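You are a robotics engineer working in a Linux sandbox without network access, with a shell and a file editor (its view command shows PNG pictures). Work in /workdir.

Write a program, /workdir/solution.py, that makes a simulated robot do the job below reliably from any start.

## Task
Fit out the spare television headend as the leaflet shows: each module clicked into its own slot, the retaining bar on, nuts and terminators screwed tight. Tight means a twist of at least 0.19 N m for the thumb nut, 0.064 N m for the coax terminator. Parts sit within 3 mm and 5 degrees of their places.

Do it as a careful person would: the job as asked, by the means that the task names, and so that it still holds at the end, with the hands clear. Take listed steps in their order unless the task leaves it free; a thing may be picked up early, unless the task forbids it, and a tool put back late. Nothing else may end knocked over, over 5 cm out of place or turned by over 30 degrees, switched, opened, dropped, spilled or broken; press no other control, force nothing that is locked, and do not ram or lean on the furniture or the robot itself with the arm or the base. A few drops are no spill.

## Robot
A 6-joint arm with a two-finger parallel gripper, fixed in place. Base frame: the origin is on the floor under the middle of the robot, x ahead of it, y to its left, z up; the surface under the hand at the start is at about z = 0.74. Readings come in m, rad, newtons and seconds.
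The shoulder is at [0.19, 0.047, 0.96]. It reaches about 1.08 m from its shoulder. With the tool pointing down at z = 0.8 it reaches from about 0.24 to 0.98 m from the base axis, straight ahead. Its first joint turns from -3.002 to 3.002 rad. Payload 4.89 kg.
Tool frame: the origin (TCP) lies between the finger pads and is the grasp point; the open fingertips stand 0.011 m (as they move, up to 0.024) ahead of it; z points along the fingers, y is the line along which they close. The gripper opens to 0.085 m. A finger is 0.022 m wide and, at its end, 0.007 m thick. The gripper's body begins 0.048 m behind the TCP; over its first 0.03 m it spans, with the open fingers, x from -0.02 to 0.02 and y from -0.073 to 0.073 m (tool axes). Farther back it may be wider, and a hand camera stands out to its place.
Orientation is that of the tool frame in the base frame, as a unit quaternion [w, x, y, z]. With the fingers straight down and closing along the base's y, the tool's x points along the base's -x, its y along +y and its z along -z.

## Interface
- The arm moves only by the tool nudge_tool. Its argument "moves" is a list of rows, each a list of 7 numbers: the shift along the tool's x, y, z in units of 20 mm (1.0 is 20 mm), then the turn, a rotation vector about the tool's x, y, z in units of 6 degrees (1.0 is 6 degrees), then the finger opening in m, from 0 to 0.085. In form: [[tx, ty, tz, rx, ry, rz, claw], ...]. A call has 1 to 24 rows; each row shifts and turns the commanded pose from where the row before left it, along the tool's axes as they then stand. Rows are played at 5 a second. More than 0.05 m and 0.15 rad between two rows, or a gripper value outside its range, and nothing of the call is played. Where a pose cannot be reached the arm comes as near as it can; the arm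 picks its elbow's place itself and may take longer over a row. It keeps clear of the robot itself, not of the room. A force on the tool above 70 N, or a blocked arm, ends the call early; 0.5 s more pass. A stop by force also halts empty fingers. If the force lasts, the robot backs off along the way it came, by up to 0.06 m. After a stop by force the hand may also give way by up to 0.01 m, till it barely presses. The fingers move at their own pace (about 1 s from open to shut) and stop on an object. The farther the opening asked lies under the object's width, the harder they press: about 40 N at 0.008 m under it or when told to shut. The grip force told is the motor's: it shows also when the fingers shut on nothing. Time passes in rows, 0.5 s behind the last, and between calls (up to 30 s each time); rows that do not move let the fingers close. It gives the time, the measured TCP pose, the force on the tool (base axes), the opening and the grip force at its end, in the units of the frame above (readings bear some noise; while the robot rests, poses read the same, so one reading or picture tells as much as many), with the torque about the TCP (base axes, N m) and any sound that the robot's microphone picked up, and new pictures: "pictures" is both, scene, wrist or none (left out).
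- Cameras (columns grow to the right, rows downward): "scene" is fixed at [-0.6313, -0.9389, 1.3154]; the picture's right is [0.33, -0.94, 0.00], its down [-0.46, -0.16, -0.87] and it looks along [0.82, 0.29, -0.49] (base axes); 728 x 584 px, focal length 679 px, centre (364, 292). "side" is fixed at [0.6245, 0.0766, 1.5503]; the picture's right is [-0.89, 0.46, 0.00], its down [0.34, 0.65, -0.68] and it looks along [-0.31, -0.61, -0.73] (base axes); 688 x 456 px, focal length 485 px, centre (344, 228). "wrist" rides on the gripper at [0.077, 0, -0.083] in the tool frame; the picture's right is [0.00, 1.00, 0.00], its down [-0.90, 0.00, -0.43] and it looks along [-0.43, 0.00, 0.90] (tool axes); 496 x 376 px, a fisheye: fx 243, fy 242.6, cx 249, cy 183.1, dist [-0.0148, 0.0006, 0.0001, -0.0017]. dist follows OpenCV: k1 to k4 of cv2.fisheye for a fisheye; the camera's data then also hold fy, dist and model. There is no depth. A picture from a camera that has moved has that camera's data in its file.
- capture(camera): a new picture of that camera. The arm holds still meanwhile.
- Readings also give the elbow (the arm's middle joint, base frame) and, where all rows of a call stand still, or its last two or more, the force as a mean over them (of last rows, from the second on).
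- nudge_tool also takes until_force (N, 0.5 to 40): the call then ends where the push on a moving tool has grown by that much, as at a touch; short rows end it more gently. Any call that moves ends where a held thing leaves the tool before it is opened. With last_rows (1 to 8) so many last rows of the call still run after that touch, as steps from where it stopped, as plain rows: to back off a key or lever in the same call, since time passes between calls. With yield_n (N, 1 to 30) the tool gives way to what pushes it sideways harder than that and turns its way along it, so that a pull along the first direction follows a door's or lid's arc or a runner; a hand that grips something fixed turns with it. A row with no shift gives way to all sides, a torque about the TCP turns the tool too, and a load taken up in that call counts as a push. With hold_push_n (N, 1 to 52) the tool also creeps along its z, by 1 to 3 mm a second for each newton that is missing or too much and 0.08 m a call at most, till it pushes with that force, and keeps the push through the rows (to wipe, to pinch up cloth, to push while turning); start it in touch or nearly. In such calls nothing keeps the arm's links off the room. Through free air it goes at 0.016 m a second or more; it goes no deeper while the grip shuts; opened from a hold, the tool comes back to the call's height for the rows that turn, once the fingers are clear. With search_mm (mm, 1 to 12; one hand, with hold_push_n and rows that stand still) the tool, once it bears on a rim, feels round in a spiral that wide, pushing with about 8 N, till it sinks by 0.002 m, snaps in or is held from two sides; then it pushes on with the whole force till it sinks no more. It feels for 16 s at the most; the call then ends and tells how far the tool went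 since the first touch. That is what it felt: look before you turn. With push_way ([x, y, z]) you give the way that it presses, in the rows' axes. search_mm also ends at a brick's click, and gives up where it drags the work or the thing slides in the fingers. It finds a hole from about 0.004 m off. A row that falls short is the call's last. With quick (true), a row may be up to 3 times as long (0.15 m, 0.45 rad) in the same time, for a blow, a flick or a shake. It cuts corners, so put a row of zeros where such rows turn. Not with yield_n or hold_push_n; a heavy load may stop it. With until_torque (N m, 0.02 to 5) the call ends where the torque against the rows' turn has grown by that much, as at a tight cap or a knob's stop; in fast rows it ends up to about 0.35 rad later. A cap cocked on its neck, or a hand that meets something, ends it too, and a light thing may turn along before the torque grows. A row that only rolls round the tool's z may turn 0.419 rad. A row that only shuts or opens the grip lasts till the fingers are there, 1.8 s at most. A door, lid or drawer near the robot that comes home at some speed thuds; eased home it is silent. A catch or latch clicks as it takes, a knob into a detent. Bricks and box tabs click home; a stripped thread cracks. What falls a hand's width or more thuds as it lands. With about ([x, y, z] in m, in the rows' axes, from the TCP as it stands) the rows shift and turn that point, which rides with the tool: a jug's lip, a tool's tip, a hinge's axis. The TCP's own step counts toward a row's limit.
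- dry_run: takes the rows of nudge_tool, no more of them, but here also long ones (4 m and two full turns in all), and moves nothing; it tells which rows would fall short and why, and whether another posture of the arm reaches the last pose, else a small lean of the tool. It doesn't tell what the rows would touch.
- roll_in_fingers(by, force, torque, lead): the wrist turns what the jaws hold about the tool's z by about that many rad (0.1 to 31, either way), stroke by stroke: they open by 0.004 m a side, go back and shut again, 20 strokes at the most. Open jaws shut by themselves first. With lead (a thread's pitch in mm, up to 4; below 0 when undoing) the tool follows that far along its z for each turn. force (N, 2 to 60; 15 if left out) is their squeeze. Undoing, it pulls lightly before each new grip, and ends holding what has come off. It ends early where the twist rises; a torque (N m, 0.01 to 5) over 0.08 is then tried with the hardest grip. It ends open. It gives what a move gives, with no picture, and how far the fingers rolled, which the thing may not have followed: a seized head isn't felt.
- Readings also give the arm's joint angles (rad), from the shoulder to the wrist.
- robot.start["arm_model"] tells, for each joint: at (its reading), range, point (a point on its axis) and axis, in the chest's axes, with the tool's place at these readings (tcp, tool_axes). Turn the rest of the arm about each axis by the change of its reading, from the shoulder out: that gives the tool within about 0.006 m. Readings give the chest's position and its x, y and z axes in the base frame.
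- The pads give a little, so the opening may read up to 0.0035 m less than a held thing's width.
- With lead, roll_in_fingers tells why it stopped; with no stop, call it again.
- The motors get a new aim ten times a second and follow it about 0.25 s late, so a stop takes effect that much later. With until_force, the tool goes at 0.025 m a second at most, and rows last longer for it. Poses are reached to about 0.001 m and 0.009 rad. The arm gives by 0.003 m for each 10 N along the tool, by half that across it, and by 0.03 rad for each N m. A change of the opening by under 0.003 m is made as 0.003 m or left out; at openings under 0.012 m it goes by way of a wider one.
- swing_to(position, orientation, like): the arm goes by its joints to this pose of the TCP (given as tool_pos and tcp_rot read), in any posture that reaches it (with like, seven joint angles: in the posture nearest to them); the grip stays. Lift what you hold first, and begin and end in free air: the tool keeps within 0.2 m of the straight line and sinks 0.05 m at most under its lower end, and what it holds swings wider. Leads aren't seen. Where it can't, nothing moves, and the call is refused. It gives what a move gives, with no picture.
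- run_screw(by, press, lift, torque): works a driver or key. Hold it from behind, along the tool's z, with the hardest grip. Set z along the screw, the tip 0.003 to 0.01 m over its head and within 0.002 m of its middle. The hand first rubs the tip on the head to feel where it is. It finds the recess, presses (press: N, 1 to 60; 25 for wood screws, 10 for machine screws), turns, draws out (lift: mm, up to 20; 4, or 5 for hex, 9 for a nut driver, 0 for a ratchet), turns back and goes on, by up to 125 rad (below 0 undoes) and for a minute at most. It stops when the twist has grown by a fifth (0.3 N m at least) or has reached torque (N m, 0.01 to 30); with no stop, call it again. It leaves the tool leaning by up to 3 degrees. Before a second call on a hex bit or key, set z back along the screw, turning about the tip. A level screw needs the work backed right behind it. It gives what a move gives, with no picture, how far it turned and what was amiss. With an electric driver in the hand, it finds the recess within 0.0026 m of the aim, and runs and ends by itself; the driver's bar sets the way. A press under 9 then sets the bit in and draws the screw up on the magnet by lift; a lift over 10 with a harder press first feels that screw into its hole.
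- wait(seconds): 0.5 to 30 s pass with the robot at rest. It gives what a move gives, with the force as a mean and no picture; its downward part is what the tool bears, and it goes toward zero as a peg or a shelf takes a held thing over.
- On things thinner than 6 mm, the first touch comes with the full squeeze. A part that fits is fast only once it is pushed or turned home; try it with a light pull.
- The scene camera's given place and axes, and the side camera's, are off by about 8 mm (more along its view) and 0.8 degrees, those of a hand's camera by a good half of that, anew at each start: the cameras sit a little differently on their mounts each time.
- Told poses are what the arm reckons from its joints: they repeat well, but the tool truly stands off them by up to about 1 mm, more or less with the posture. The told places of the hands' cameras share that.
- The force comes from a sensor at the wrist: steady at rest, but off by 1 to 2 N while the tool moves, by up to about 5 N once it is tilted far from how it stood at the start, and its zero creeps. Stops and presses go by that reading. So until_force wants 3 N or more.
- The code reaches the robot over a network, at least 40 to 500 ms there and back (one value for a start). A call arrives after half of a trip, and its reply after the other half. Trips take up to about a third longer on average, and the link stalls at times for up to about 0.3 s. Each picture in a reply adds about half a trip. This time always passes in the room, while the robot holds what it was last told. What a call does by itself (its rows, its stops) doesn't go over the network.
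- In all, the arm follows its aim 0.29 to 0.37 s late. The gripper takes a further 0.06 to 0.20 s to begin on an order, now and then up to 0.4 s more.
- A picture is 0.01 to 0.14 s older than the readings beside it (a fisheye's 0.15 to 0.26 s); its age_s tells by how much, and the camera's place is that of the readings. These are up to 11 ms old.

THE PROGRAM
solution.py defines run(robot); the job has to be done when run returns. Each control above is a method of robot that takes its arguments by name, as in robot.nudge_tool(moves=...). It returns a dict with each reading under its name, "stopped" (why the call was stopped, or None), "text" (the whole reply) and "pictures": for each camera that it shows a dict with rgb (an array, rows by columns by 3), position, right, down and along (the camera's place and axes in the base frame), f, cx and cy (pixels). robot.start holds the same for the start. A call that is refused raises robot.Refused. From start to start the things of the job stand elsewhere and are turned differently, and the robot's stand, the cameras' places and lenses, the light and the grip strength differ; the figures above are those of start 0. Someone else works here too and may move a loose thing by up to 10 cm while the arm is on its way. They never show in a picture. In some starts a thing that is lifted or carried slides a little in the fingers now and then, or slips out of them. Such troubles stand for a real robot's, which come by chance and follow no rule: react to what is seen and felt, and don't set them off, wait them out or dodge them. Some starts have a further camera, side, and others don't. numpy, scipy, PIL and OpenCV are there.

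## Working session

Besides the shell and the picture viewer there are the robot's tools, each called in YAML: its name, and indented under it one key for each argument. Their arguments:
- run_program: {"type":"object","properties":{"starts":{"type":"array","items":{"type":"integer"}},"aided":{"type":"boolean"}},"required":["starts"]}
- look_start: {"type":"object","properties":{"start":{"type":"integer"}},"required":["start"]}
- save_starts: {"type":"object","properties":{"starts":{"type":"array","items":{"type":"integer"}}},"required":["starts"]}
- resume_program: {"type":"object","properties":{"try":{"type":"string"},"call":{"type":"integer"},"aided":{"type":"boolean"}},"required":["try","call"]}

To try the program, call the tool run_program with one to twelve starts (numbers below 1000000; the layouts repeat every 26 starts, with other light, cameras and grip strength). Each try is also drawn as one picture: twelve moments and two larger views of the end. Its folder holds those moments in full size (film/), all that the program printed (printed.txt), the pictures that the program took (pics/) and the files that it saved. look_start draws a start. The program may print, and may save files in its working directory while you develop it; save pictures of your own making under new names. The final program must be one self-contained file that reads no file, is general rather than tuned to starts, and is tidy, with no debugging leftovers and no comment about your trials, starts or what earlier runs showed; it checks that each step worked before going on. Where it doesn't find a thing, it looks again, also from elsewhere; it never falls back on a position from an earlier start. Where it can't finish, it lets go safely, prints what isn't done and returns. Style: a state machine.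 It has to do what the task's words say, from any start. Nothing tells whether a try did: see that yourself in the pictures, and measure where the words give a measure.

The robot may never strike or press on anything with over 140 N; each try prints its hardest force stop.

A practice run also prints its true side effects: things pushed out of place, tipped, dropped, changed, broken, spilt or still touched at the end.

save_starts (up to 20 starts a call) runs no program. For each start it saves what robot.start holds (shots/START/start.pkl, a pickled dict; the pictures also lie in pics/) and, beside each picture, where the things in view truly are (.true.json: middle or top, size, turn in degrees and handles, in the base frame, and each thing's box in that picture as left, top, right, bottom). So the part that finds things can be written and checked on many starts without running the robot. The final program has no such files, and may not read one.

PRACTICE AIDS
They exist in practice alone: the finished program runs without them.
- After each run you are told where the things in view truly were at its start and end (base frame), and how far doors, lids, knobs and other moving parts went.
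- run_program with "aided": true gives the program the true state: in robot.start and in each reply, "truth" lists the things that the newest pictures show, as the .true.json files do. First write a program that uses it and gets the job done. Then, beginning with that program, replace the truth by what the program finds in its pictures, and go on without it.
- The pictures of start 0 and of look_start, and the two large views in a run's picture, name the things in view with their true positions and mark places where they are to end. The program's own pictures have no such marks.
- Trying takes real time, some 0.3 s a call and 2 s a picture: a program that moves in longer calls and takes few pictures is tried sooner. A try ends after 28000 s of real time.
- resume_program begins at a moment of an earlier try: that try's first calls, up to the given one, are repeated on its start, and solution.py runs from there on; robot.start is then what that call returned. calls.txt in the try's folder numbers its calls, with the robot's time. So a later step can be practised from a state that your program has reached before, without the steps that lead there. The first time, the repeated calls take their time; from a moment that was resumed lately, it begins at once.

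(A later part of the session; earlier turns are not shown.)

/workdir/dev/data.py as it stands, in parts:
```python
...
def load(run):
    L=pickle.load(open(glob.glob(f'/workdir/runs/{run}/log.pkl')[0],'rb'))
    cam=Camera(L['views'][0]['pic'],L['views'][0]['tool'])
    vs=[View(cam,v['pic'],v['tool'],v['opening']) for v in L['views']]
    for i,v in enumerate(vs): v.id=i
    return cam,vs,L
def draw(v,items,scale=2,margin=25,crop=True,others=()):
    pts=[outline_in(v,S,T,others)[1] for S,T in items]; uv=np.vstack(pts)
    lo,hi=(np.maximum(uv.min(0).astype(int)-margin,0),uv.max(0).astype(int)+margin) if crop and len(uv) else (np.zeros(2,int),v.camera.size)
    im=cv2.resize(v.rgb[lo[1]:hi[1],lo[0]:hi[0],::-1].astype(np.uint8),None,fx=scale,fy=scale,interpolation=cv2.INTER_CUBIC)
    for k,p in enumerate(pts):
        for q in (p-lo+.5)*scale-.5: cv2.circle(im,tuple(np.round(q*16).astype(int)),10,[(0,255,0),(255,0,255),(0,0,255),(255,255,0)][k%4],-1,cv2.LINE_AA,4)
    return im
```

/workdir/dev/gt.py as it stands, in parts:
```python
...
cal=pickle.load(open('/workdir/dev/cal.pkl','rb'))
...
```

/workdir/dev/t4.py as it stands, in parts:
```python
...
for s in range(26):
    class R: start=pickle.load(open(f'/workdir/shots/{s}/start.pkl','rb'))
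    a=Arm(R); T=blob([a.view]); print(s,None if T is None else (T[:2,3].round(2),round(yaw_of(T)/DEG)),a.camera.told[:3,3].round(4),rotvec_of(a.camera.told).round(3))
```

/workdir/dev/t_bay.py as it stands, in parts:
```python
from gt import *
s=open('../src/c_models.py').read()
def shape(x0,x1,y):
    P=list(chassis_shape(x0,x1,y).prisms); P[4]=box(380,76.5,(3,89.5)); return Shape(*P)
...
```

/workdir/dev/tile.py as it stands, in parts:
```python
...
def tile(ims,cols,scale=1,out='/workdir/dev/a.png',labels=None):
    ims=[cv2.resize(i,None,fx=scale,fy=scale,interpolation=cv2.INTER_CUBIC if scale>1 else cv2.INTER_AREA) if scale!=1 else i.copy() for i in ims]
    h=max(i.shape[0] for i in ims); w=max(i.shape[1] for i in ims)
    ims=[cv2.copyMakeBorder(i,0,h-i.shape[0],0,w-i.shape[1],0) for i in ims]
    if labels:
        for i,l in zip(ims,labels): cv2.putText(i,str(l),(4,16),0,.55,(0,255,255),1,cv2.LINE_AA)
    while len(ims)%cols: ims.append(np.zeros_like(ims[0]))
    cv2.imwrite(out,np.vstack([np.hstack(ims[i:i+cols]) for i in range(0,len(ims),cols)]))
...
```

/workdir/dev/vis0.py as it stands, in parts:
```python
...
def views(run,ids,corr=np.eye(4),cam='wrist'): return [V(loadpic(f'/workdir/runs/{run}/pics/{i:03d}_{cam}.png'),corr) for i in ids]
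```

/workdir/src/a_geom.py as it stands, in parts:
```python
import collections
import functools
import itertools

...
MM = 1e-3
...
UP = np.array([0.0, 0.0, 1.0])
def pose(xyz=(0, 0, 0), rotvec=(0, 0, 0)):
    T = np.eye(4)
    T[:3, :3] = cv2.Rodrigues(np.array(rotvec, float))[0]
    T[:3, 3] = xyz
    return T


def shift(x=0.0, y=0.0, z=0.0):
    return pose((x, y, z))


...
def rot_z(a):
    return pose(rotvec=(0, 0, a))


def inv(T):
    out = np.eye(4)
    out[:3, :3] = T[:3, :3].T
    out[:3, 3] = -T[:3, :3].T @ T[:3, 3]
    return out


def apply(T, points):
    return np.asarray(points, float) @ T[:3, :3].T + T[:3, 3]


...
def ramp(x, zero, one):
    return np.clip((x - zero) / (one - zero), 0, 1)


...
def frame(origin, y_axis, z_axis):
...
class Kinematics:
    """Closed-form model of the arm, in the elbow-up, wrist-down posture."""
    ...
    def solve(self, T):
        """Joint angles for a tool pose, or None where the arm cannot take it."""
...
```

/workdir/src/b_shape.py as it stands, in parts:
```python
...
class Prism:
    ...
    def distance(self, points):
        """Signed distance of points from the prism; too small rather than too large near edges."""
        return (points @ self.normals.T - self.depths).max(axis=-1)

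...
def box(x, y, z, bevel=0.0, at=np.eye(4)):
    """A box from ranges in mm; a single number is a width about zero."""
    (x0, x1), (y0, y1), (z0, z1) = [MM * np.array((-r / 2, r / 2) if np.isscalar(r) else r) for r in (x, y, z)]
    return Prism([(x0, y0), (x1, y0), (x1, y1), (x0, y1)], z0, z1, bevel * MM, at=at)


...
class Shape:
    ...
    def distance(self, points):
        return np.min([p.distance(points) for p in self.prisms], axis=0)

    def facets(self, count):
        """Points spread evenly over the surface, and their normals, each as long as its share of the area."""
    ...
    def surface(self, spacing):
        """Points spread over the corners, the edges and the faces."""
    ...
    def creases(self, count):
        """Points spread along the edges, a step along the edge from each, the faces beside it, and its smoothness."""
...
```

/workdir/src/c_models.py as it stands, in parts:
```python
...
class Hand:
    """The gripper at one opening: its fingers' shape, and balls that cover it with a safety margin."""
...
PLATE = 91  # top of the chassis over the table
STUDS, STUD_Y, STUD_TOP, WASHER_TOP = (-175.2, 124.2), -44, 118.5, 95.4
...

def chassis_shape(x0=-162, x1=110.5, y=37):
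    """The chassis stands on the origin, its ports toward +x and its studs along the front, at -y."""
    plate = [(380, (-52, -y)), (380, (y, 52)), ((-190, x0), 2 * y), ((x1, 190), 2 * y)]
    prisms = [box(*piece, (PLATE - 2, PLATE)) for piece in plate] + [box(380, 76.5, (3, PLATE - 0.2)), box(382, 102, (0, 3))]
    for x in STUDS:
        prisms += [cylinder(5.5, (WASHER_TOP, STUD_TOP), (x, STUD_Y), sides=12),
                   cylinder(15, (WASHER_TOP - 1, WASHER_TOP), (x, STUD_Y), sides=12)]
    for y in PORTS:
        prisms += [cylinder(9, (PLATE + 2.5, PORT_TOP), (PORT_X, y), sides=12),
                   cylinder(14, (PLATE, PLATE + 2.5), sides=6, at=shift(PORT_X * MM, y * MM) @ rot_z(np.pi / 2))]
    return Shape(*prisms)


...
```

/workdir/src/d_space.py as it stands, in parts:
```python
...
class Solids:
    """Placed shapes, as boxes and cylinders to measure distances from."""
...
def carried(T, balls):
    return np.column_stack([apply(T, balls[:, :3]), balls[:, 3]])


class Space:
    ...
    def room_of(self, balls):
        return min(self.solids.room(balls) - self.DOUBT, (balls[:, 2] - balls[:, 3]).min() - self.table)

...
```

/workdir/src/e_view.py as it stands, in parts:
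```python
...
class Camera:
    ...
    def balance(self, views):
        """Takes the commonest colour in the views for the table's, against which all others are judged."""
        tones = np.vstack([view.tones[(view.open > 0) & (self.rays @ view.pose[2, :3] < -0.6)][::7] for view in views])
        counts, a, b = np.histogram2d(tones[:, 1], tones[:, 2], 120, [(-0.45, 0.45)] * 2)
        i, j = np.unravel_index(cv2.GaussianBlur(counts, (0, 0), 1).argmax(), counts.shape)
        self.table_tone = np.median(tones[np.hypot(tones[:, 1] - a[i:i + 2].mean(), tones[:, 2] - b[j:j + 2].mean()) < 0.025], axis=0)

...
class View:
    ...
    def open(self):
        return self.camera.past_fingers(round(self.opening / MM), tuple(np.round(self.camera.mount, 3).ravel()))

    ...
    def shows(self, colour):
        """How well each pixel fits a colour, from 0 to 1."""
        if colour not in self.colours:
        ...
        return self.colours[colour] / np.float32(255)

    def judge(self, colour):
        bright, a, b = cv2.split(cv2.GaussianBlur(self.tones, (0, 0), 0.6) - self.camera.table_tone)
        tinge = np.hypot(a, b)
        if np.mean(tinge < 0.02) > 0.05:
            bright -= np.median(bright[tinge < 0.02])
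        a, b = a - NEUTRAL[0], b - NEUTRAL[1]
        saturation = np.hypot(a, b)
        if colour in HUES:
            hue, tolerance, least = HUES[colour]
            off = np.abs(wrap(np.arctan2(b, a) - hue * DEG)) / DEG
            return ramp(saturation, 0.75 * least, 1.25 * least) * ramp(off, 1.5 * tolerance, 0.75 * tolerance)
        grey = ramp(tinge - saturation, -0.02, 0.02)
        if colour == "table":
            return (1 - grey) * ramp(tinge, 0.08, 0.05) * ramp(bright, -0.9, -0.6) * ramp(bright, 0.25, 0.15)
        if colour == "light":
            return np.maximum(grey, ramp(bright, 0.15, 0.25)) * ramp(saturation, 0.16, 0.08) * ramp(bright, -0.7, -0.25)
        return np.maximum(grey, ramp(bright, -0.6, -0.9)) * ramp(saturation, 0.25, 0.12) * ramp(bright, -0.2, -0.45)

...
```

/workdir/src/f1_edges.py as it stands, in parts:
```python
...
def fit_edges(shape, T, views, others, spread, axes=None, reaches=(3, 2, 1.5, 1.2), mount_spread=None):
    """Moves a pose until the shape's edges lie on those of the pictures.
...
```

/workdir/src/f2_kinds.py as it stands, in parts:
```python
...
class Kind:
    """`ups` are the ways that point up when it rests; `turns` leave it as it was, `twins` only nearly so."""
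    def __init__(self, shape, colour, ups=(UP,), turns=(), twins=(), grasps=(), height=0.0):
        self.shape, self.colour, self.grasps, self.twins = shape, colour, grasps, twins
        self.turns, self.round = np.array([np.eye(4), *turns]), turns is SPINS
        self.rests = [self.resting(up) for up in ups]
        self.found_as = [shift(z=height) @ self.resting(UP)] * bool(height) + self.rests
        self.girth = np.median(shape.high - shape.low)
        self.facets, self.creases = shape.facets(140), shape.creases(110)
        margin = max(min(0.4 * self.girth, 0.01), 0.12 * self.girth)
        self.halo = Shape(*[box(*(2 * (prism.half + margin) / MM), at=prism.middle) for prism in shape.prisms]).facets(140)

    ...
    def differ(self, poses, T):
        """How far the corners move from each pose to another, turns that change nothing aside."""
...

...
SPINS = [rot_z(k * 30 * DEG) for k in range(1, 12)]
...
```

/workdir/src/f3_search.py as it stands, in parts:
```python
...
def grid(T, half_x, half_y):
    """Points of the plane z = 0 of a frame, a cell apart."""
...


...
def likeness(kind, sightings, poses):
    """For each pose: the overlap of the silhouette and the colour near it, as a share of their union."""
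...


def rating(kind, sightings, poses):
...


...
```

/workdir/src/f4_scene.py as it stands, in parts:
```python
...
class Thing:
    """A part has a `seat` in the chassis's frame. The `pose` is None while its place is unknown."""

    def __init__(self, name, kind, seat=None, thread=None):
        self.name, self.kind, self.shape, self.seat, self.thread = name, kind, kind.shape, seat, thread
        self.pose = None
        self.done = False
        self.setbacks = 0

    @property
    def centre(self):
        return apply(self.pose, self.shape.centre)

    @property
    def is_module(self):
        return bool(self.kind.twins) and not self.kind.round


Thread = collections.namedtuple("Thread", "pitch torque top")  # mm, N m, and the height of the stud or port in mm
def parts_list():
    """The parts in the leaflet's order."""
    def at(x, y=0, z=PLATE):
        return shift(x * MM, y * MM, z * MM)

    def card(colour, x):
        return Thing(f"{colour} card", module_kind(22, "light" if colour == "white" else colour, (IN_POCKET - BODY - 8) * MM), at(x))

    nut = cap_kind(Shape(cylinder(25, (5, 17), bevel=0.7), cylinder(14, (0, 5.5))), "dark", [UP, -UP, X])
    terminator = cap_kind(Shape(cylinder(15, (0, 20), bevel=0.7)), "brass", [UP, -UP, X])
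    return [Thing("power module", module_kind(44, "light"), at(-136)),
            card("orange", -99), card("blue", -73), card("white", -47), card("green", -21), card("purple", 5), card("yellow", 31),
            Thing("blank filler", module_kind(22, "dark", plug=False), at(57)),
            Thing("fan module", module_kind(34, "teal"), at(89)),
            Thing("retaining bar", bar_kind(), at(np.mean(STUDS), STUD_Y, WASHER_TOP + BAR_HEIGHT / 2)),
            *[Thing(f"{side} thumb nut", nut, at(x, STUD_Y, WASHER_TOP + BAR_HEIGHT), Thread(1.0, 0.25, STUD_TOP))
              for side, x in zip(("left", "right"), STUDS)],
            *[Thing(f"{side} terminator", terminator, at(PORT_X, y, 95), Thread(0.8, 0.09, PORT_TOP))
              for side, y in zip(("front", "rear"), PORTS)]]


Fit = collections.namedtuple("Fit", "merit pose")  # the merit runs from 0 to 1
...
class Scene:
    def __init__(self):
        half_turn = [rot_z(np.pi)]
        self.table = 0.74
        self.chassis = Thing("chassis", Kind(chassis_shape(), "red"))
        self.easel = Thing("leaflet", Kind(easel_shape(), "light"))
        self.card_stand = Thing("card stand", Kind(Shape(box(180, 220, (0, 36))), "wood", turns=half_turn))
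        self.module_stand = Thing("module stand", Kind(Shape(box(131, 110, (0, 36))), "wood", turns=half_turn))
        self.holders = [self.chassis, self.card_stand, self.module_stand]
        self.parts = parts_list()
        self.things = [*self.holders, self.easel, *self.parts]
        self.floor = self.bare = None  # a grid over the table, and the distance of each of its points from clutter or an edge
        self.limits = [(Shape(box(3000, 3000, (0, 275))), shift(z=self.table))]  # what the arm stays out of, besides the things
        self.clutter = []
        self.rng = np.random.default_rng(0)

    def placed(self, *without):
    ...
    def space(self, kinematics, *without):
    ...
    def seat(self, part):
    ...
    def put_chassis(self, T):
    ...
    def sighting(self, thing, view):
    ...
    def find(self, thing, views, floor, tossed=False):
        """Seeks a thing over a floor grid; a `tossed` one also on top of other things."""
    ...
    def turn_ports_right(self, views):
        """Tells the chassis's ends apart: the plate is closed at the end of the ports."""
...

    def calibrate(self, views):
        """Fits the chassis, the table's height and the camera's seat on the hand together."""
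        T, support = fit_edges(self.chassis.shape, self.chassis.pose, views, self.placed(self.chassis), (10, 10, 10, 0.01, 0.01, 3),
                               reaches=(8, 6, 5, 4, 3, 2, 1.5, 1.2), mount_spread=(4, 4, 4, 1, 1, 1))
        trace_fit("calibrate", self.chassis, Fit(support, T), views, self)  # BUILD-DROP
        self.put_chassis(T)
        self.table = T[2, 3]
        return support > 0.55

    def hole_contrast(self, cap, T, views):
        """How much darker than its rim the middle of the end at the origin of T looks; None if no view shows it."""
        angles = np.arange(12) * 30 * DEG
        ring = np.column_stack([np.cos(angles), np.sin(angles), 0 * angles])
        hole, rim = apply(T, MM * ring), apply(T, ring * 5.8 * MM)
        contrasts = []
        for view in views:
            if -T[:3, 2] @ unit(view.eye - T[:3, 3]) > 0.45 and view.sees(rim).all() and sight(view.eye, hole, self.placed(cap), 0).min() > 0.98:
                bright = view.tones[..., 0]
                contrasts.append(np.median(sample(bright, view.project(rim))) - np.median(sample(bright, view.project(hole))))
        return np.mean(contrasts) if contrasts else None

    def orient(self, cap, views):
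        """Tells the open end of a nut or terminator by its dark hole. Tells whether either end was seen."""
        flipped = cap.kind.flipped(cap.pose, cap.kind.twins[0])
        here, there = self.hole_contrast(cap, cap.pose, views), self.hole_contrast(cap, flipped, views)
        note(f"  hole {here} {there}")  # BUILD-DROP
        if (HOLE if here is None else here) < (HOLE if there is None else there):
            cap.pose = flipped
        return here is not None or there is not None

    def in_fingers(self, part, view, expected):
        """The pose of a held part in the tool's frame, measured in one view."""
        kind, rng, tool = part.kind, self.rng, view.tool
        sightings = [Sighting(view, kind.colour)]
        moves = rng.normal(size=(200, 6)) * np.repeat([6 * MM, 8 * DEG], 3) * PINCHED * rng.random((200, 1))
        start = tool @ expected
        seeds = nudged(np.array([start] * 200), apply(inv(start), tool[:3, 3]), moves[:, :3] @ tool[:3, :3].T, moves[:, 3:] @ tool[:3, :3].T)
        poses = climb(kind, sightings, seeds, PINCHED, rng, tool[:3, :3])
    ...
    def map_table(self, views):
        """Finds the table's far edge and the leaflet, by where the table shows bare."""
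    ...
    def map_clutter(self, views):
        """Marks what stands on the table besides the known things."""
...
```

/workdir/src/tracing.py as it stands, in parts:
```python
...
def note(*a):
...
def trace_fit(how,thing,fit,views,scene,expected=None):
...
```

View /workdir/start0/pics/000_scene.png

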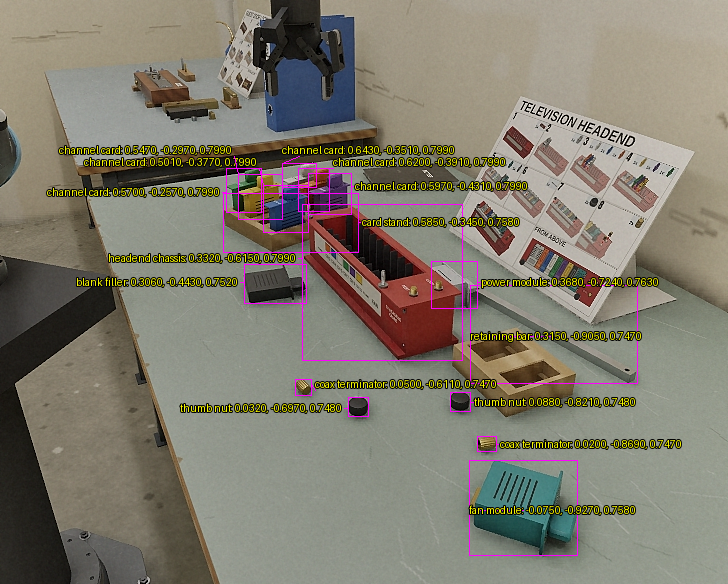

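```bash
cd /workdir; cat dev/gt.py dev/truth.py dev/tile.py; ls runs/011_start0 runs/011_start0/pics | head -40; ls shots | head -40; cat shots/0/pics/*wrist.true.json | head -c 2500
```

```text
from data import *
cal=pickle.load(open('/workdir/dev/cal.pkl','rb'))
SH=dict(power=module_shape(44),fan=module_shape(34),filler=module_shape(22,False),card=module_shape(22),
 bar=Shape(box(319,15,14)),nut=Shape(cylinder(25,(0,17),bevel=1)),term=Shape(cylinder(15,(0,20),bevel=1)),cstand=Shape(box(180,220,(0,36))),mstand=Shape(box(131,110,(0,36))),chassis=chassis_shape())
CARDS=dict(purple=(69,55),orange=(23,55),white=(-23,55),blue=(69,-55),yellow=(-23,-55),green=(-69,-55))
def lying(c,az,up):
    z=np.array([np.cos(az),np.sin(az),0]); return frame(c,np.cross(z,UP*up),z)
def rough(s,CH):
    T=truth(s); out=[('chassis','chassis',[CH]),('mstand','mstand',[CH@shift(.2975,.07)])]
    cards=[t for t in T if t['name']=='channel card']; a=cards[0]['yaw']*DEG
    c=np.mean([t['centre'] for t in cards],0); ST=shift(*c[:2],.74)@rot_z(a)@shift(-.00767,.002)
    out.append(('cstand','cstand',[ST]))
    for n,xy in CARDS.items(): out.append((n,'card',[ST@shift(xy[0]*MM,xy[1]*MM,.0855)]))
    for t in T:
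        c=np.array(t['centre']); a=t['yaw']*DEG; n=t['name']
        k={'power module':'power','fan module':'fan','blank filler':'filler'}.get(n)
        if k: out.append((k,k,[lying(c,a+f,u)@shift(0,.002,.0225 if k=='filler' else .0265) for f in(0,np.pi) for u in(1,-1)]))
        if n=='retaining bar': out.append(('bar','bar',[shift(*c)@rot_z(a)]))
        if n=='thumb nut': out.append(('nut','nut',[shift(*c[:2],.74)]))
        if n=='coax terminator': out.append(('term','term',[lying(c,a,1)@shift(z=-.01)]))
    return out
if __name__=='__main__':
  G={}
  for s in SURV:
    cam,vs,L=load(f'011_start{s}'); CH,cam.correction=cal[s]; R=rough(s,CH); res=[]; msg=''
    for i,(n,k,Ts) in enumerate(R):
        if n=='chassis': res.append((n,k,CH)); continue
        oth=[(SH[k2],T2[0]) for j,(_,k2,T2) in enumerate(R) if j!=i]
        c=apply(Ts[0],SH[k].centre); use=sorted([v for v in vs[1:] if v.sees(c[None])[0]],key=lambda v:np.linalg.norm(v.eye-c))[:6]
        fits=[fit_edges(SH[k],T,use,oth,(2,2,1,1,1,1) if n!='filler' else (2,2,3,6,6,2),reaches=(3,2,1.5,1.2)) for T in Ts]
        b=int(np.argmax([f[1] for f in fits])); T,sup=fits[b]; res.append((n,k,T))
        msg+=f' {n[:3]}{b if len(Ts)>1 else ""}:{sup:.2f}/{np.linalg.norm(apply(T,SH[k].centre)-apply(Ts[b],SH[k].centre))*1e3:.1f}'
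    print(s,msg); G[s]=res
  pickle.dump(G,open('gt.pkl','wb'))
import json, numpy as np, pickle
def truth(s):
    out=[]
    for c in ['scene','side','wrist']:
        for t in json.load(open(f'/workdir/shots/{s}/pics/000_{c}.true.json'))['things']:
            if not any(o['name']==t['name'] and np.allclose(o['centre'],t['centre'],atol=.002) for o in out): out.append(t)
    return out
if __name__=='__main__':
  for s in range(26):
    T=truth(s)
    ch=[t for t in T if t['name']=='headend chassis'][0]
    a=np.radians(ch['yaw']); R=np.array([[np.cos(a),-np.sin(a)],[np.sin(a),np.cos(a)]]); c=np.array(ch['centre'][:2])
    print(s,'chassis',ch['centre'],ch['yaw'],'robot in ch',np.round(R.T@(-c),2), len(T))
    o=''
    for t in sorted(T,key=lambda t:t['name']):
        if t['name'] in('channel card','headend chassis'): continue
        p=R.T@(np.array(t['centre'][:2])-c)
        o+=f" {t['name'][:4]}({p[0]:.2f},{p[1]:.2f},{t['centre'][2]:.3f}|{(t['yaw']-ch['yaw']+180)%360-180:.0f},{t['tilt']}|r{np.hypot(*t['centre'][:2]):.2f})"
    print(o)
import sys, cv2, numpy as np
def tile(ims,cols,scale=1,out='/workdir/dev/a.png',labels=None):
    ims=[cv2.resize(i,None,fx=scale,fy=scale,interpolation=cv2.INTER_CUBIC if scale>1 else cv2.INTER_AREA) if scale!=1 else i.copy() for i in ims]
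    h=max(i.shape[0] for i in ims); w=max(i.shape[1] for i in ims)
    ims=[cv2.copyMakeBorder(i,0,h-i.shape[0],0,w-i.shape[1],0) for i in ims]
    if labels:
        for i,l in zip(ims,labels): cv2.putText(i,str(l),(4,16),0,.55,(0,255,255),1,cv2.LINE_AA)
    while len(ims)%cols: ims.append(np.zeros_like(ims[0]))
    cv2.imwrite(out,np.vstack([np.hstack(ims[i:i+cols]) for i in range(0,len(ims),cols)]))
if __name__=='__main__':
    fs=sys.argv[3:]
    tile([cv2.imread(f) for f in fs],int(sys.argv[1]),float(sys.argv[2]),labels=[f.split('/')[-1][:-4] for f in fs])
runs/011_start0:
calls.txt
film
film.png
log.pkl
notes.txt
pics
printed.txt
solution.py

runs/011_start0/pics:
000_scene.json
000_scene.png
000_side.json
000_side.png
000_wrist.json
000_wrist.png
001_wrist.json
001_wrist.png
002_wrist.json
002_wrist.png
004_wrist.json
004_wrist.png
006_wrist.json
006_wrist.png
007_wrist.json
007_wrist.png
009_wrist.json
009_wrist.png
010_wrist.json
010_wrist.png
012_wrist.json
012_wrist.png
013_wrist.json
013_wrist.png
015_wrist.json
015_wrist.png
018_wrist.json
018_wrist.png
019_wrist.json
0
1
10
11
12
13
14
15
16
17
18
19
2
20
21
22
23
24
25
3
4
5
6
7
8
9
{"time_s": 0.0, "things": [{"name": "retaining bar", "centre": [0.315, -0.905, 0.747], "size": [0.319, 0.015, 0.014], "yaw": 55.0, "tilt": 0, "foot_top_z": [0.74, 0.754], "box": [1, 47, 114, 160]}, {"name": "power module", "centre": [0.368, -0.724, 0.763], "size": [0.047, 0.092, 0.107], "yaw": 132.0, "tilt": 89, "foot_top_z": [0.738, 0.788], "box": [80, 103, 132, 160]}, {"name": "fan module", "centre": [-0.075, -0.927, 0.758], "size": [0.037, 0.092, 0.107], "yaw": 84.0, "tilt": 89, "foot_top_z": [0.738, 0.778], "box": [36, -38, 63, -17]}, {"name": "channel card", "centre": [0.62, -0.391, 0.799], "size": [0.025, 0.092, 0.107], "yaw":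 -120.0, "tilt": 0, "foot_top_z": [0.746, 0.853], "box": [273, 232, 312, 283]}, {"name": "channel card", "centre": [0.501, -0.377, 0.799], "size": [0.025, 0.092, 0.107], "yaw": -120.0, "tilt": 0, "foot_top_z": [0.746, 0.853], "box": [284, 177, 329, 234]}, {"name": "channel card", "centre": [0.643, -0.351, 0.799], "size": [0.025, 0.092, 0.107], "yaw": -120.0, "tilt": 0, "foot_top_z": [0.746, 0.853], "box": [292, 238, 323, 289]}, {"name": "channel card", "centre": [0.57, -0.257, 0.799], "size": [0.025, 0.092, 0.107], "yaw": -120.0, "tilt": 0, "foot_top_z": [0.746, 0.853], "box": [350, 208, 382, 255]}, {"name": "channel card", "centre": [0.597, -0.431, 0.799], "size": [0.025, 0.092, 0.107], "yaw": -120.0, "tilt": 0, "foot_top_z": [0.746, 0.853], "box": [253, 222, 292, 275]}, {"name": "channel card", "centre": [0.547, -0.297, 0.799], "size": [0.025, 0.092, 0.107], "yaw": -120.0, "tilt": 0, "foot_top_z": [0.746, 0.853], "box": [322, 199, 367, 241]}, {"name": "blank filler", "centre": [0.306, -0.443, 0.752], "size": [0.025, 0.092, 0.099], "yaw": 125.0, "tilt": 89, "foot_top_z": [0.738, 0.766], "box": [231, 47, 305, 115]}, {"name": "thumb nut", "centre": [0.032, -0.697, 0.748], "size": [0.026, 0.026, 0.017], "yaw": -93.0, "tilt": 0, "foot_top_z": [0.74, 0.757], "box": [113, -51, 138, -31]}, {"name": "thumb nut", "centre": [0.088, -0.821, 0.748], "size": [0.026, 0.026, 0.017], "yaw": 84.0, "tilt": 0, "foot_top_z": [0.74, 0.757], "box": [61, -10, 83, 12]}, {"name": "coax terminator", "centre": [0.02, -0.869, 0.747], "size": [0.015, 0.015, 0.02], "yaw": -56.0, "tilt": 90, "foot_top_z": [0.74, 0.755], "box": [51, -27, 69, -9]}, {"name": "coax terminator", "centre": [0.05, -0.611, 0.747], "size": [0.015, 0.015, 0.02], "yaw": -128.0, "tilt": 90, "foot_top_z": [0.74, 0.755], "box": [159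, -51, 178, -37]}, {"name": "headend chassis", "centre": 
```

```bash
cd /workdir; python3 - <<'E'
import re
p='src/c_models.py'; s=open(p).read()
a=s.index('def chassis_shape'); b=s.index('    for x in STUDS:')
s=s[:a]+'''def chassis_shape():
    """The chassis stands on the origin, its ports toward +x and its studs along the front, at -y."""
    prisms = [box(380, 104, (PLATE - 2, PLATE)), box(380, 76.5, (3, PLATE - 1.5)), box(382, 102, (0, 3))]
'''+s[b:]
open(p,'w').write(s)
p='src/e_view.py'; s=open(p).read()
s=s.replace('''    def judge(self, colour):
''','''    def judge(self, colour):
        if colour == "red frame":
            red = cv2.morphologyEx(np.uint8(self.shows("red") > 0.5), cv2.MORPH_CLOSE, np.ones((3, 3), np.uint8))
            for outline in cv2.findContours(red, cv2.RETR_EXTERNAL, cv2.CHAIN_APPROX_SIMPLE)[0]:
                cv2.fillConvexPoly(red, cv2.convexHull(outline), 1)
            return red
''')
open(p,'w').write(s)
p='src/f4_scene.py'; s=open(p).read()
s=s.replace('Kind(chassis_shape(), "red")','Kind(chassis_shape(), "red frame", twins=half_turn)')
s=s.replace("return bool(self.kind.twins) and not self.kind.round","return self.seat is not None and self.seat[1, 3] == 0")
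open(p,'w').write(s)
E
cat > dev/t_map.py <<'E'
from gt import *
LOG.on=False
for s in map(int,sys.argv[1:]):
    cam,vs,L=load(f'011_start{s}'); cam.balance(vs[:1]); sc=Scene(); t=time.time()
    for use in (vs[:2],vs[:3],vs[:2]+vs[9:10]):
        sc.chassis.pose=None
        f=sc.find(sc.chassis,use,grid(shift(z=.74),1.1,1.1)); sc.chassis.pose=f.pose; a=gap(sc.chassis.pose,cal[s][0])[1]; sc.turn_ports_right(use); print(s,round(f.merit,2),round(a),np.array(gap(sc.chassis.pose,cal[s][0])),round(time.time()-t),end=' | ')
    vs=[vs[0]]+vs[3:]; cam.balance(vs[:9]); LOG.on='print'; sc.calibrate(vs[:9]); LOG.on=False;  print('    ',np.array(gap(sc.chassis.pose,cal[s][0])),np.array(gap(cam.correction,cal[s][1])))
E
cd dev; export OMP_NUM_THREADS=1; (python3 t_map.py 0 1 2 4 5 7 > o1 &  python3 t_map.py 9 10 11 16 22 24 > o2; wait); cat o1 o2
```

```text
0 0.9 0 [0.005 0.006] 1 | 0 0.73 0 [0.022 0.007] 3 | 0 0.73 0 [0.03  0.006] 5 |   calibrate chassis 0.59 at[-1,-6,61] tilt0 moved 6.8 cpu9
     [0.029 0.005] [0.002 0.002]
1 0.85 0 [0.004 0.005] 1 | 1 0.74 0 [0.003 0.002] 3 | 1 0.85 0 [0.003 0.007] 4 |   calibrate chassis 0.90 at[2,1,61] tilt0 moved 3.3 cpu14
     [0.001 0.007] [0.001 0.002]
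2 0.69 0 [0.011 0.009] 1 | 2 0.76 0 [0.008 0.011] 3 | 2 0.56 3 [0.035 0.005] 4 |   calibrate chassis 0.57 at[-6,-6,58] tilt0 moved 9.2 cpu20
     [0.027 0.005] [0.008 0.004]
4 0.86 0 [0.003 0.006] 2 | 4 0.89 0 [0.003 0.006] 3 | 4 0.86 0 [0.003 0.005] 5 |   calibrate chassis 0.84 at[1,3,59] tilt0 moved 2.9 cpu26
     [0.001 0.004] [0.003 0.007]
5 0.74 0 [0.028 0.004] 1 | 5 0.87 0 [0.002 0.005] 2 | 5 0.91 0 [0.002 0.004] 3 |   calibrate chassis 0.86 at[0,2,62] tilt0 moved 3.4 cpu30
     [0.002 0.003] [0.003 0.003]
7 0.88 0 [0.006 0.01 ] 1 | 7 0.89 0 [0.005 0.005] 1 | 7 0.79 0 [0.004 0.013] 3 |   calibrate chassis 0.89 at[2,2,62] tilt1 moved 4.7 cpu34
     [0.005 0.013] [0.006 0.006]
9 0.68 0 [0.006 0.006] 1 | 9 0.62 0 [0.007 0.011] 2 | 9 0.74 0 [0.007 0.011] 3 |   calibrate chassis 0.86 at[-2,6,59] tilt0 moved 8.6 cpu6
     [0.001 0.002] [0.002 0.003]
10 0.66 0 [0.007 0.028] 1 | 10 0.67 0 [0.006 0.021] 3 | 10 0.63 0 [0.01  0.018] 4 |   calibrate chassis 0.87 at[-5,9,58] tilt0 moved 13.1 cpu11
     [0.    0.008] [0.001 0.005]
11 0.88 0 [0.003 0.007] 1 | 11 0.88 0 [0.003 0.007] 2 | 11 0.84 0 [0.003 0.008] 4 |   calibrate chassis 0.86 at[1,3,60] tilt0 moved 4.8 cpu17
     [0.    0.004] [0.001 0.001]
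16 0.65 0 [0.003 0.005] 1 | 16 0.74 0 [0.004 0.004] 2 | 16 0.69 0 [0.009 0.006] 4 |   calibrate chassis 0.84 at[9,3,57] tilt0 moved 10.4 cpu22
     [0.002 0.004] [0.002 0.004]
22 0.74 0 [0.011 0.011] 1 | 22 0.7 0 [0.011 0.013] 3 | 22 0.7 0 [0.01  0.007] 4 |   calibrate chassis 0.87 at[-10,1,61] tilt0 moved 10.2 cpu27
     [0.002 0.007] [0.003 0.003]
24 0.73 0 [0.001 0.015] 1 | 24 0.7 0 [0.005 0.009] 2 | 24 0.77 0 [0.002 0.008] 3 |   calibrate chassis 0.85 at[-1,0,61] tilt0 moved 2.4 cpu32
     [0.003 0.005] [0.004 0.006]
```

```bash
cd /workdir/dev; export OMP_NUM_THREADS=1; cat > t_dbg.py <<'E'
from gt import *
LOG.on=False
ims=[]
for s,idx in ((0,[0,1,9]),(2,[0,1,9])):
    cam,vs,L=load(f'011_start{s}'); cam.balance(vs[:1]); sc=Scene(); use=[vs[i] for i in idx]
    f=sc.find(sc.chassis,use,grid(shift(z=.74),1.1,1.1)); k=sc.chassis.kind
    S=[sc.sighting(sc.chassis,v) for v in use]; P=np.array([f.pose,cal[s][0],cal[s][0]@rot_z(np.pi)])
    print(f.merit,likeness(k,S,P),rating(k,S,P),[fit_edges(k.shape,T,use,[],(4, 4, 0.4, 0.3, 0.3, 4),reaches=(5, 3, 2, 1.5, 1.2))[1] for T in P])
    for v in use:
        im=draw(v,[(k.shape,f.pose)],1,crop=False); m=v.shows('red frame')>.5; im[...,0][m]=200; ims.append(im)
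tile(ims,3,1)
E
python3 t_dbg.py
```

```text
0.87197345 [0.945 0.913 0.912] [0.749 0.559 0.53 ] [np.float32(0.80800915), np.float32(0.7974531), np.float32(0.6525721)]
0.64962316 [0.973 0.939 0.947] [0.629 0.487 0.479] [np.float32(0.48708856), np.float32(0.3224489), np.float32(0.2695512)]
```

View /workdir/dev/a.png

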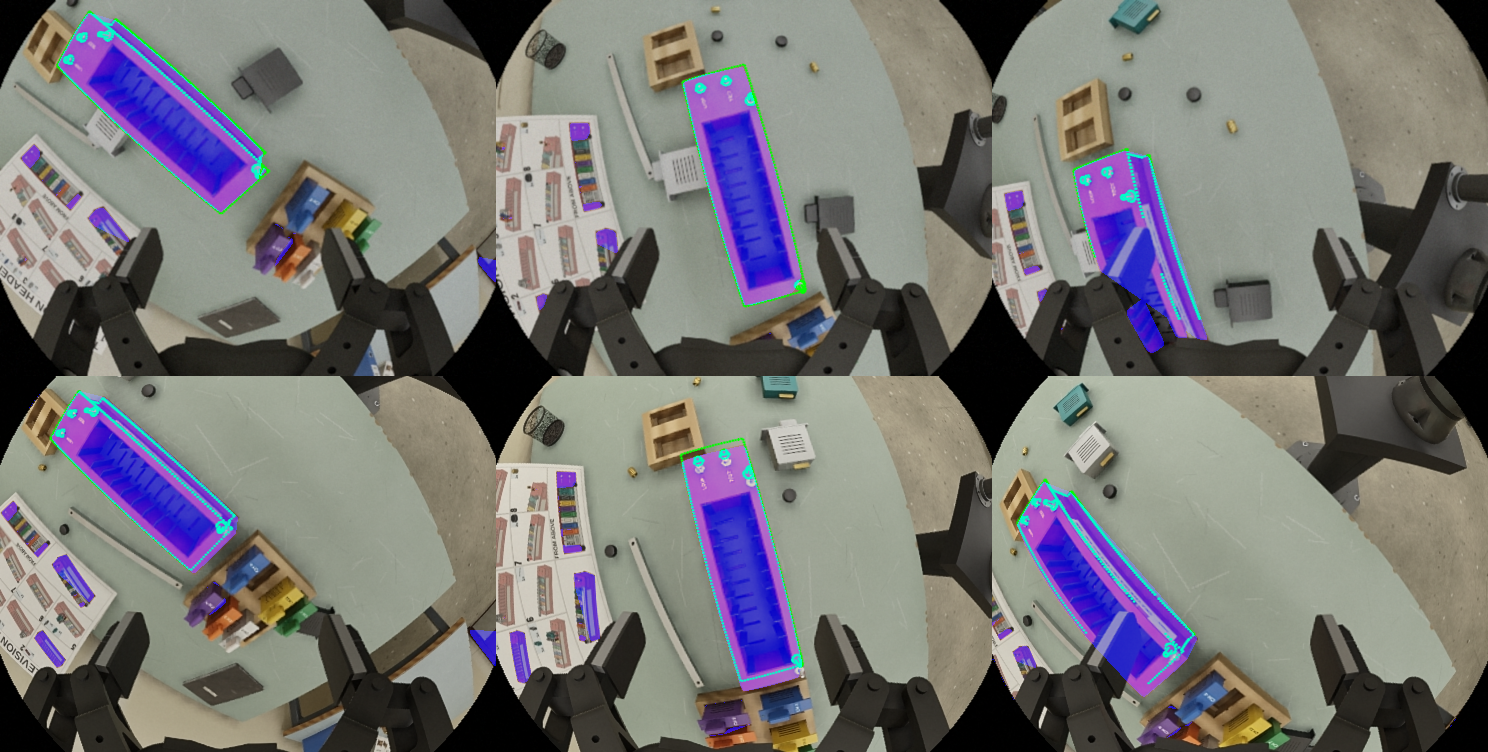

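```bash
cd /workdir; python3 - <<'E'
p='src/f4_scene.py'; s=open(p).read()
a=s.index('    def calibrate'); b=s.index('    def hole_contrast')
s=s[:a]+'''    def calibrate(self, views):
        """Fits the chassis, the table's height and the camera's seat on the hand together. Tells whether that worked."""
        camera, chassis = views[0].camera, self.chassis
        before, fits = camera.correction, []
        for along in (0, 15, -15, 30, -30):
            T, support = fit_edges(chassis.shape, chassis.pose @ shift(along * MM), views, self.placed(chassis), (10, 10, 10, 0.01, 0.01, 3),
                                   reaches=(8, 6, 5, 4, 3, 2, 1.5, 1.2), mount_spread=(4, 4, 4, 1, 1, 1))
            trace_fit("calibrate", chassis, Fit(support, T), views, self)  # BUILD-DROP
            fits.append((support, T, camera.correction))
            camera.correction = before
            if support > 0.76:
                break
        support, T, correction = max(fits, key=lambda fit: fit[0])
        if support > 0.63:
            camera.correction, self.table = correction, T[2, 3]
            self.put_chassis(T)
        return support > 0.63

    def sight_chassis(self, view, load):
        """The chassis's pose as one close view shows it, past the placed shapes of the load; None if it is not there."""
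        chassis = self.chassis
        T, support = fit_edges(chassis.shape, chassis.pose, [view], self.placed(chassis) + load, (2, 2, 0.3, 0.01, 0.01, 0.5), reaches=(5, 3, 2, 1.5, 1.2))
        trace_fit("sight", chassis, Fit(support, T), [view], self)  # BUILD-DROP
        return T if support > 0.45 else None

    def confirm(self, part, view, earlier):
        """Tells whether a last view shows the part where the earlier ones did, and takes that view into its pose."""
        sighting = self.sighting(part, view)
        T, support = fit_edges(part.shape, part.pose, [view], self.placed(part), (2, 2, 0.5, 0.5, 0.5, 2), reaches=(5, 3, 2, 1.5))
        fit = Fit(np.sqrt(support * likeness(part.kind, [sighting], [T])[0]), T)
        trace_fit("confirm", part, fit, [view], self)  # BUILD-DROP
        if fit.merit < 0.45 or part.kind.differ(T, part.pose) > 4 * MM:
            return False
        part.pose = fit_edges(part.shape, part.pose, [*earlier, view], self.placed(part), (2, 2, 1, 1, 1, 2), reaches=(2, 1.5, 1.2))[0]
        return True

'''+s[b:]
open(p,'w').write(s)
E
cat > src/h_plan.py <<'E'
from f4_scene import *  # BUILD-DROP

# --------------------------------------------------------------------------------------------
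# Choosing holds
# --------------------------------------------------------------------------------------------
STAND_OFF = 0.06  # the hand comes to a part, and leaves it, along this much of its own axis
NEW_HOLD = 1.5  # the cost of setting a part down to take it anew

Hold = collections.namedtuple("Hold", "cost tool")
Move = collections.namedtuple("Move", "grasp tool lift target rise to_seat")


def load_of(part, T):
    """The part's surface as balls, for its pose in any frame."""
    points = apply(T, part.kind.skin)
    return np.column_stack([points, np.zeros(len(points))])


class Place:
    """A pose in which a part is picked up or put down; it leaves or comes from `rise` above."""

    def __init__(self, kind, space, T, rise):
        self.kind, self.space, self.pose, self.rise = kind, space, T, rise
        self.hold = functools.cache(self.best_hold)

    def best_hold(self, grasp):
        kin, reachable = self.space.kin, []
        for T in self.pose @ self.kind.turns @ grasp.tool:
            q = kin.solve(T) if T[2, 2] < -0.2 else None
            if q is not None:
                reachable.append(Hold(0.4 * (1 + T[2, 2]) + 0.6 * ramp(q[2], 0.6, 0.15) + 0.15 * ramp(abs(q[5]), 0.5, 3), T))
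        best = Hold(np.inf, None)
        for cost, T in sorted(reachable, key=lambda hold: hold.cost):
            if cost < best.cost:
                best = min(best, Hold(cost + self.crowding(T, grasp), T), key=lambda hold: hold.cost)
        return best

    def crowding(self, T, grasp):
        """The cost of having little room around a tool pose; infinite if the hand cannot come, grip and leave."""
        stations = [(T, grasp.gape), (T, grasp.width), (shift(z=self.rise) @ T, grasp.width)]
        stations += [(T @ shift(z=-back), grasp.gape) for back in (0.02, 0.04, STAND_OFF)]
        qs = [self.space.kin.solve(S) for S, _ in stations]
        if any(q is None for q in qs) or np.ptp(qs, axis=0).max() > 1.2:
            return np.inf
        least = FAR
        for (S, opening), q in zip(stations, qs):
            least = min(least, self.space.room(S, opening, q=q))
            if least < 0:
                return np.inf
        return 0.5 * ramp(least, 0.006, 0)


class Planner:
    """Finds the next move of a part: to its seat if one hold will do, else to a free spot on the table."""

    def __init__(self, scene, kinematics, part):
        self.scene, self.part, self.kind = scene, part, part.kind
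        self.space = scene.space(kinematics, part)
        self.seat = Place(self.kind, self.space, scene.seat(part), part.hover)
        self.onward = functools.cache(self.best_onward)
        self.pick = functools.cache(self.best_pick)

    @functools.cached_property
    def stops(self):
        """Poses on bare table, well within reach, in which the part may rest."""
        scene, kind = self.scene, self.kind
        points, bare = scene.floor[::4, ::4].reshape(-1, 3), scene.bare[::4, ::4].ravel()
        reach = np.linalg.norm((points - self.space.kin.base)[:, :2], axis=1)
        room = np.min([bare] + [shape.distance(apply(inv(T), points + 0.01 * UP)) for shape, T in scene.placed(self.part)], axis=0)
        worth = np.minimum(room, 0.15) - 0.5 * np.maximum(abs(reach - 0.55) - 0.1, 0) - 0.1 * np.linalg.norm(points - self.seat.pose[:3, 3], axis=1)
        worth[room < kind.girth / 2 + 0.03] = -np.inf
        stops = []
        while len(stops) < 36 * len(kind.rests) and worth.max() > -np.inf:
            point = points[worth.argmax()]
            worth[np.linalg.norm(points - point, axis=1) < 0.15] = -np.inf
            for rest, turn in itertools.product(kind.rests, [np.eye(4)] + SPINS):
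                T = shift(*point[:2], scene.table) @ turn @ rest
                if self.space.solids.room(load_of(self.part, T)) > 0.025:
                    stops.append(Place(kind, self.space, T, 0.025))
        return stops

    def best_onward(self, grasp, stops_left):
        """The cost to the end for the part held in a grasp, and the place where it goes next."""
        if stops_left == 0:
            return self.seat.hold(grasp).cost if grasp.final else np.inf, self.seat
        options = [(NEW_HOLD + self.pick(stop, stops_left - 1)[0] + stop.hold(grasp).cost, stop)
                   for stop in self.stops if self.pick(stop, stops_left - 1)[0] < np.inf]
        return min(options, key=lambda option: option[0], default=(np.inf, None))

    def best_pick(self, place, stops_left):
        """The cost to the end for the part lying in a place, and the grasp to take it in."""
        best = np.inf, None
        for grasp in self.kind.grasps:
            if grasp.cost < best[0] and (grasp.final or stops_left) and place.hold(grasp).cost < np.inf:
                cost = grasp.cost + place.hold(grasp).cost + self.onward(grasp, stops_left)[0]
                best = min(best, (cost, grasp), key=lambda option: option[0])
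        return best

    def lift_off(self):
        """How far the part has to rise to be clear of what it stands in or leans on."""
        rises = np.arange(0.025, 0.13, 0.005)
        return next((r for r in rises if self.space.room_of(load_of(self.part, shift(z=r - 0.008) @ self.part.pose)) > 0.003), rises[-1])

    def move(self, grasp, tool, lift, held, place):
        return Move(grasp, tool, lift, place.hold(grasp).tool @ held, place.rise, place is self.seat)

    def from_rest(self):
        source = Place(self.kind, self.space, self.part.pose, self.lift_off())
        best = np.inf, None, 0
        for stops in range(3):
            if best[0] > stops * NEW_HOLD + 1:
                best = min(best, (*self.pick(source, stops), stops), key=lambda option: option[0])
        cost, grasp, stops = best
        if cost == np.inf:
            return None
        note(f"  plan cost {cost:.2f} stops {stops} grasp {self.kind.grasps.index(grasp)} w{grasp.width * 1e3:.0f} lift {source.rise:.3f}")  # BUILD-DROP
        tool = source.hold(grasp).tool
        return self.move(grasp, tool, source.rise, inv(tool) @ self.part.pose, self.onward(grasp, stops)[1])

    def from_hand(self, grasp, held, set_down):
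        """The same for a part that is in the fingers already; with `set_down` it goes to the table in any case."""
        grasp = copy.copy(grasp)
        grasp.tool = inv(held)
        for stops in range(set_down, 3):
            cost, place = self.onward(grasp, stops)
            if cost < np.inf:
                return self.move(grasp, None, 0, held, place)
        return None
E
python3 - <<'E'
p='/workdir/src/a_geom.py'; s=open(p).read()
s=s.replace("import collections\n","import collections\nimport copy\n"); open(p,'w').write(s)
p='/workdir/src/f2_kinds.py'; s=open(p).read()
s=s.replace("self.facets, self.creases = shape.facets(140), shape.creases(110)","self.facets, self.creases, self.skin = shape.facets(140), shape.creases(110), shape.surface(0.012)")
open(p,'w').write(s)
p='/workdir/src/f4_scene.py'; s=open(p).read()
s=s.replace('''    """A part has a `seat` in the chassis's frame. The `pose` is None while its place is unknown."""

    def __init__(self, name, kind, seat=None, thread=None):
        self.name, self.kind, self.shape, self.seat, self.thread = name, kind, kind.shape, seat, thread
''','''    """A part has a `seat` in the chassis's frame, and is clear of the chassis `hover` above it. An unknown `pose` is None."""

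    def __init__(self, name, kind, seat=None, hover=0.117, thread=None):
        self.name, self.kind, self.shape = name, kind, kind.shape
        self.seat, self.hover, self.thread = seat, hover, thread
''')
s=s.replace("WASHER_TOP + BAR_HEIGHT / 2)),","WASHER_TOP + BAR_HEIGHT / 2), 0.036),")
s=s.replace("WASHER_TOP + BAR_HEIGHT), Thread(","WASHER_TOP + BAR_HEIGHT), 0.022, Thread(")
s=s.replace("at(PORT_X, y, 95), Thread(","at(PORT_X, y, 95), 0.022, Thread(")
open(p,'w').write(s)
E
cat > dev/t_plan.py <<'E'
from gt import *
from h_plan import *
LOG.on=False
G=pickle.load(open('gt.pkl','rb'))
if sys.argv[1]=='self':
    for p in Scene().parts[::1]:
        if p.name.split()[0] in('blue','white','green','purple','yellow','right','rear'): continue
        o=[]
        for g in p.kind.grasps:
            m=[]
            for op,back in ((g.width,0),(g.gape,0),(g.gape,.01),(g.gape,.02),(g.gape,.04)):
                H=Hand.at(op); b=carried(g.tool@shift(z=-back),H.balls if op==g.gape else H.balls[H.pads:]); m.append(Solids([(p.shape,np.eye(4))]).room(b))
            o.append(round(min(m)*1e3))
        print(p.name,len(p.kind.skin),o)
    sys.exit()
for s in map(int,sys.argv[1:]):
    cam,vs,L=load(f'011_start{s}'); vs=[vs[0]]+vs[3:]; cam.balance(vs[:9]); sc=Scene(); sc.chassis.pose,cam.correction=cal[s]; sc.table=cal[s][0][2,3]
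    kin=Kinematics(pickle.load(open(f'/workdir/shots/{s}/start.pkl','rb')))
    left=list(G[s])
    for t in sc.things[1:]:
        key={'card stand':'cstand','module stand':'mstand','blank filler':'filler','retaining bar':'bar'}.get(t.name,{'nut':'nut','terminator':'term'}.get(t.name.split()[-1],t.name.split()[0]))
        for i,(n,k,T) in enumerate(left):
            if n==key: t.pose=T; left.pop(i); break
    sc.map_table(vs[:9]); sc.map_clutter(vs); msg=f'{s} clutter{len(sc.clutter)}'
    for p in sc.parts:
        t=time.time(); msg+=' '+p.name[:3]+':'
        for k in range(3):
            P=Planner(sc,kin,p); m=P.from_rest()
            if m is None: msg+='NONE'; break
            msg+=f'g{p.kind.grasps.index(m.grasp)}'; p.pose=m.target
            if m.to_seat: break
        p.done=True; p.pose=sc.seat(p)
        if time.time()-t>1: msg+=f'({time.time()-t:.0f}s)'
    print(msg,flush=True)
E
cd dev; export OMP_NUM_THREADS=1; python3 t_plan.py self; (python3 t_plan.py 0 1 2 4 5 7 > o1 2>&1 &  python3 t_plan.py 9 10 11 16 22 24 > o2 2>&1; wait); cat o1 o2
```

```text
power module 145 [4, 4, 4, 4, 3, 1, 3, -4, 3, 3, 3, 1, 4, 4, 4, 3, 1, 3, -4, 3, 3, 3, 1, 4, 3, 3, 1, 1, -2, -2, 4, 4, 4, 4, 3, 1, 3, -3, 3, 3, 3, 1, 4, 4, 4, 3, 1, 3, -3, 3, 3, 3, 1, 4, 3, 3, 1, 1, -2, -2]
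orange card 115 [4, 4, 4, 4, 3, 1, 3, 3, 4, 4, 4, 3, 4, 4, 4, 3, 1, 3, 3, 4, 4, 4, 3, 4, 3, 3, 1, 1, 0, 0, 4, 4, 4, 4, 3, 1, 3, 3, 4, 4, 4, 3, 4, 4, 4, 3, 1, 3, 3, 4, 4, 4, 3, 4, 3, 3, 1, 1, 0, 0]
blank filler 104 [4, 4, 4, 4, 3, 1, 3, 3, 4, 4, 4, 3, 4, 4, 4, 3, 1, 3, 3, 4, 4, 4, 3, 4, 3, 3, 1, 1, 0, 0, 4, 4, 4, 4, 3, 1, 3, 3, 4, 4, 4, 3, 4, 4, 4, 3, 1, 3, 3, 4, 4, 4, 3, 4, 3, 3, 1, 1, 0, 0]
fan module 133 [4, 4, 4, 4, 3, 1, 3, -4, 3, 3, 3, 1, 4, 4, 4, 3, 1, 3, -4, 3, 3, 3, 1, 4, 3, 3, 1, 1, -2, -2, 4, 4, 4, 4, 3, 1, 3, -3, 3, 3, 3, 1, 4, 4, 4, 3, 1, 3, -3, 3, 3, 3, 1, 4, 3, 3, 1, 1, -2, -2]
retaining bar 124 [5, 5, 5, 5, 5, 5, 5, 5, 5, 5, 5, 5, 5, 5, 5, 5, 5, 5, 5, 5, 5, 5, 5, 5, 5, 5, 5, 5, 5, 5, 5, 5, 5, 5, 5]
left thumb nut 97 [5, 5, 5, 5, 5, 5, 5, 5, 5, 5, 5, 5, 5, 4, 5, 5, 5, 5, 5, 5, 5, 5, 5, 5, 5, 5, 5, 5, 4, 5, 5]
front terminator 55 [4, 4, 5, 5, 5, 5, 5, 5, 5, 5, 5, 4, 4, 5, 5, 6, 4, 5, 5, 5, 5, 5, 5, 5, 5, 5, 4, 4, 5, 5, 6]
Still running in the background as job /tmp/bash_jobs.1000/2abafcdd30f7 (pid 3426).
```

```bash
cd /workdir/dev; cat o1 o2; ps aux | grep t_plan | head; kill -- -$(cat /tmp/bash_jobs.1000/2abafcdd30f7/pid)
```

```text
0 clutter5 pow:g20g14(6s) ora:g30 blu:g30 whi:g30 gre:g30 pur:g30 yel:g30 bla:g20g14(7s) fan:g21g14(5s) ret:g10 lef:g0 rig:g0 fro:g29g18g0(128s) rea:g14g3g0(128s)
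1 clutter4 pow:g50g44(6s) ora:g30 blu:g30 whi:g30 gre:g30 pur:g30 yel:g30 bla:g20g14(5s) fan:g44 ret:g10 lef:g0 rig:g0 fro:g19g0(11s) rea:g29g3g0(118s)
9 clutter3 pow:g50g44(6s) ora:g0 blu:g0 whi:g13 gre:g0 pur:g0 yel:g0 bla:NONE(15s) fan:g14 ret:g10 lef:g0 rig:g0 fro:g3g0(18s) rea:g3g0(12s)
10 clutter3 pow:g45 ora:g0 blu:g0 whi:g0 gre:g0 pur:g30 yel:g0 bla:g50g44(6s) fan:g50g44(5s) ret:g11 lef:g0 rig:g0 fro:g14g3g0(99s) rea:g29g3g0(94s)
11 clutter3 pow:NONE ora:g30 blu:g30 whi:g30 gre:g30 pur:g30 yel:g30 bla:g50g44(8s) fan:g20g13(7s) ret:NONE lef:g0 rig:g0 fro:NONE rea:g14g3g0(121s)
16 clutter4 pow:g45 ora:g30 blu:g30 whi:g30 gre:g30 pur:g30 yel:g30 bla:g50g44(6s) fan:g51g44(7s) ret:g10 lef:g0 rig:g2g0(19s) fro:g18g0(14s) rea:g15g3g0(119s)
agent     3457  0.0  0.0   4320  2672 ?        S    20:01   0:00 grep t_plan
```

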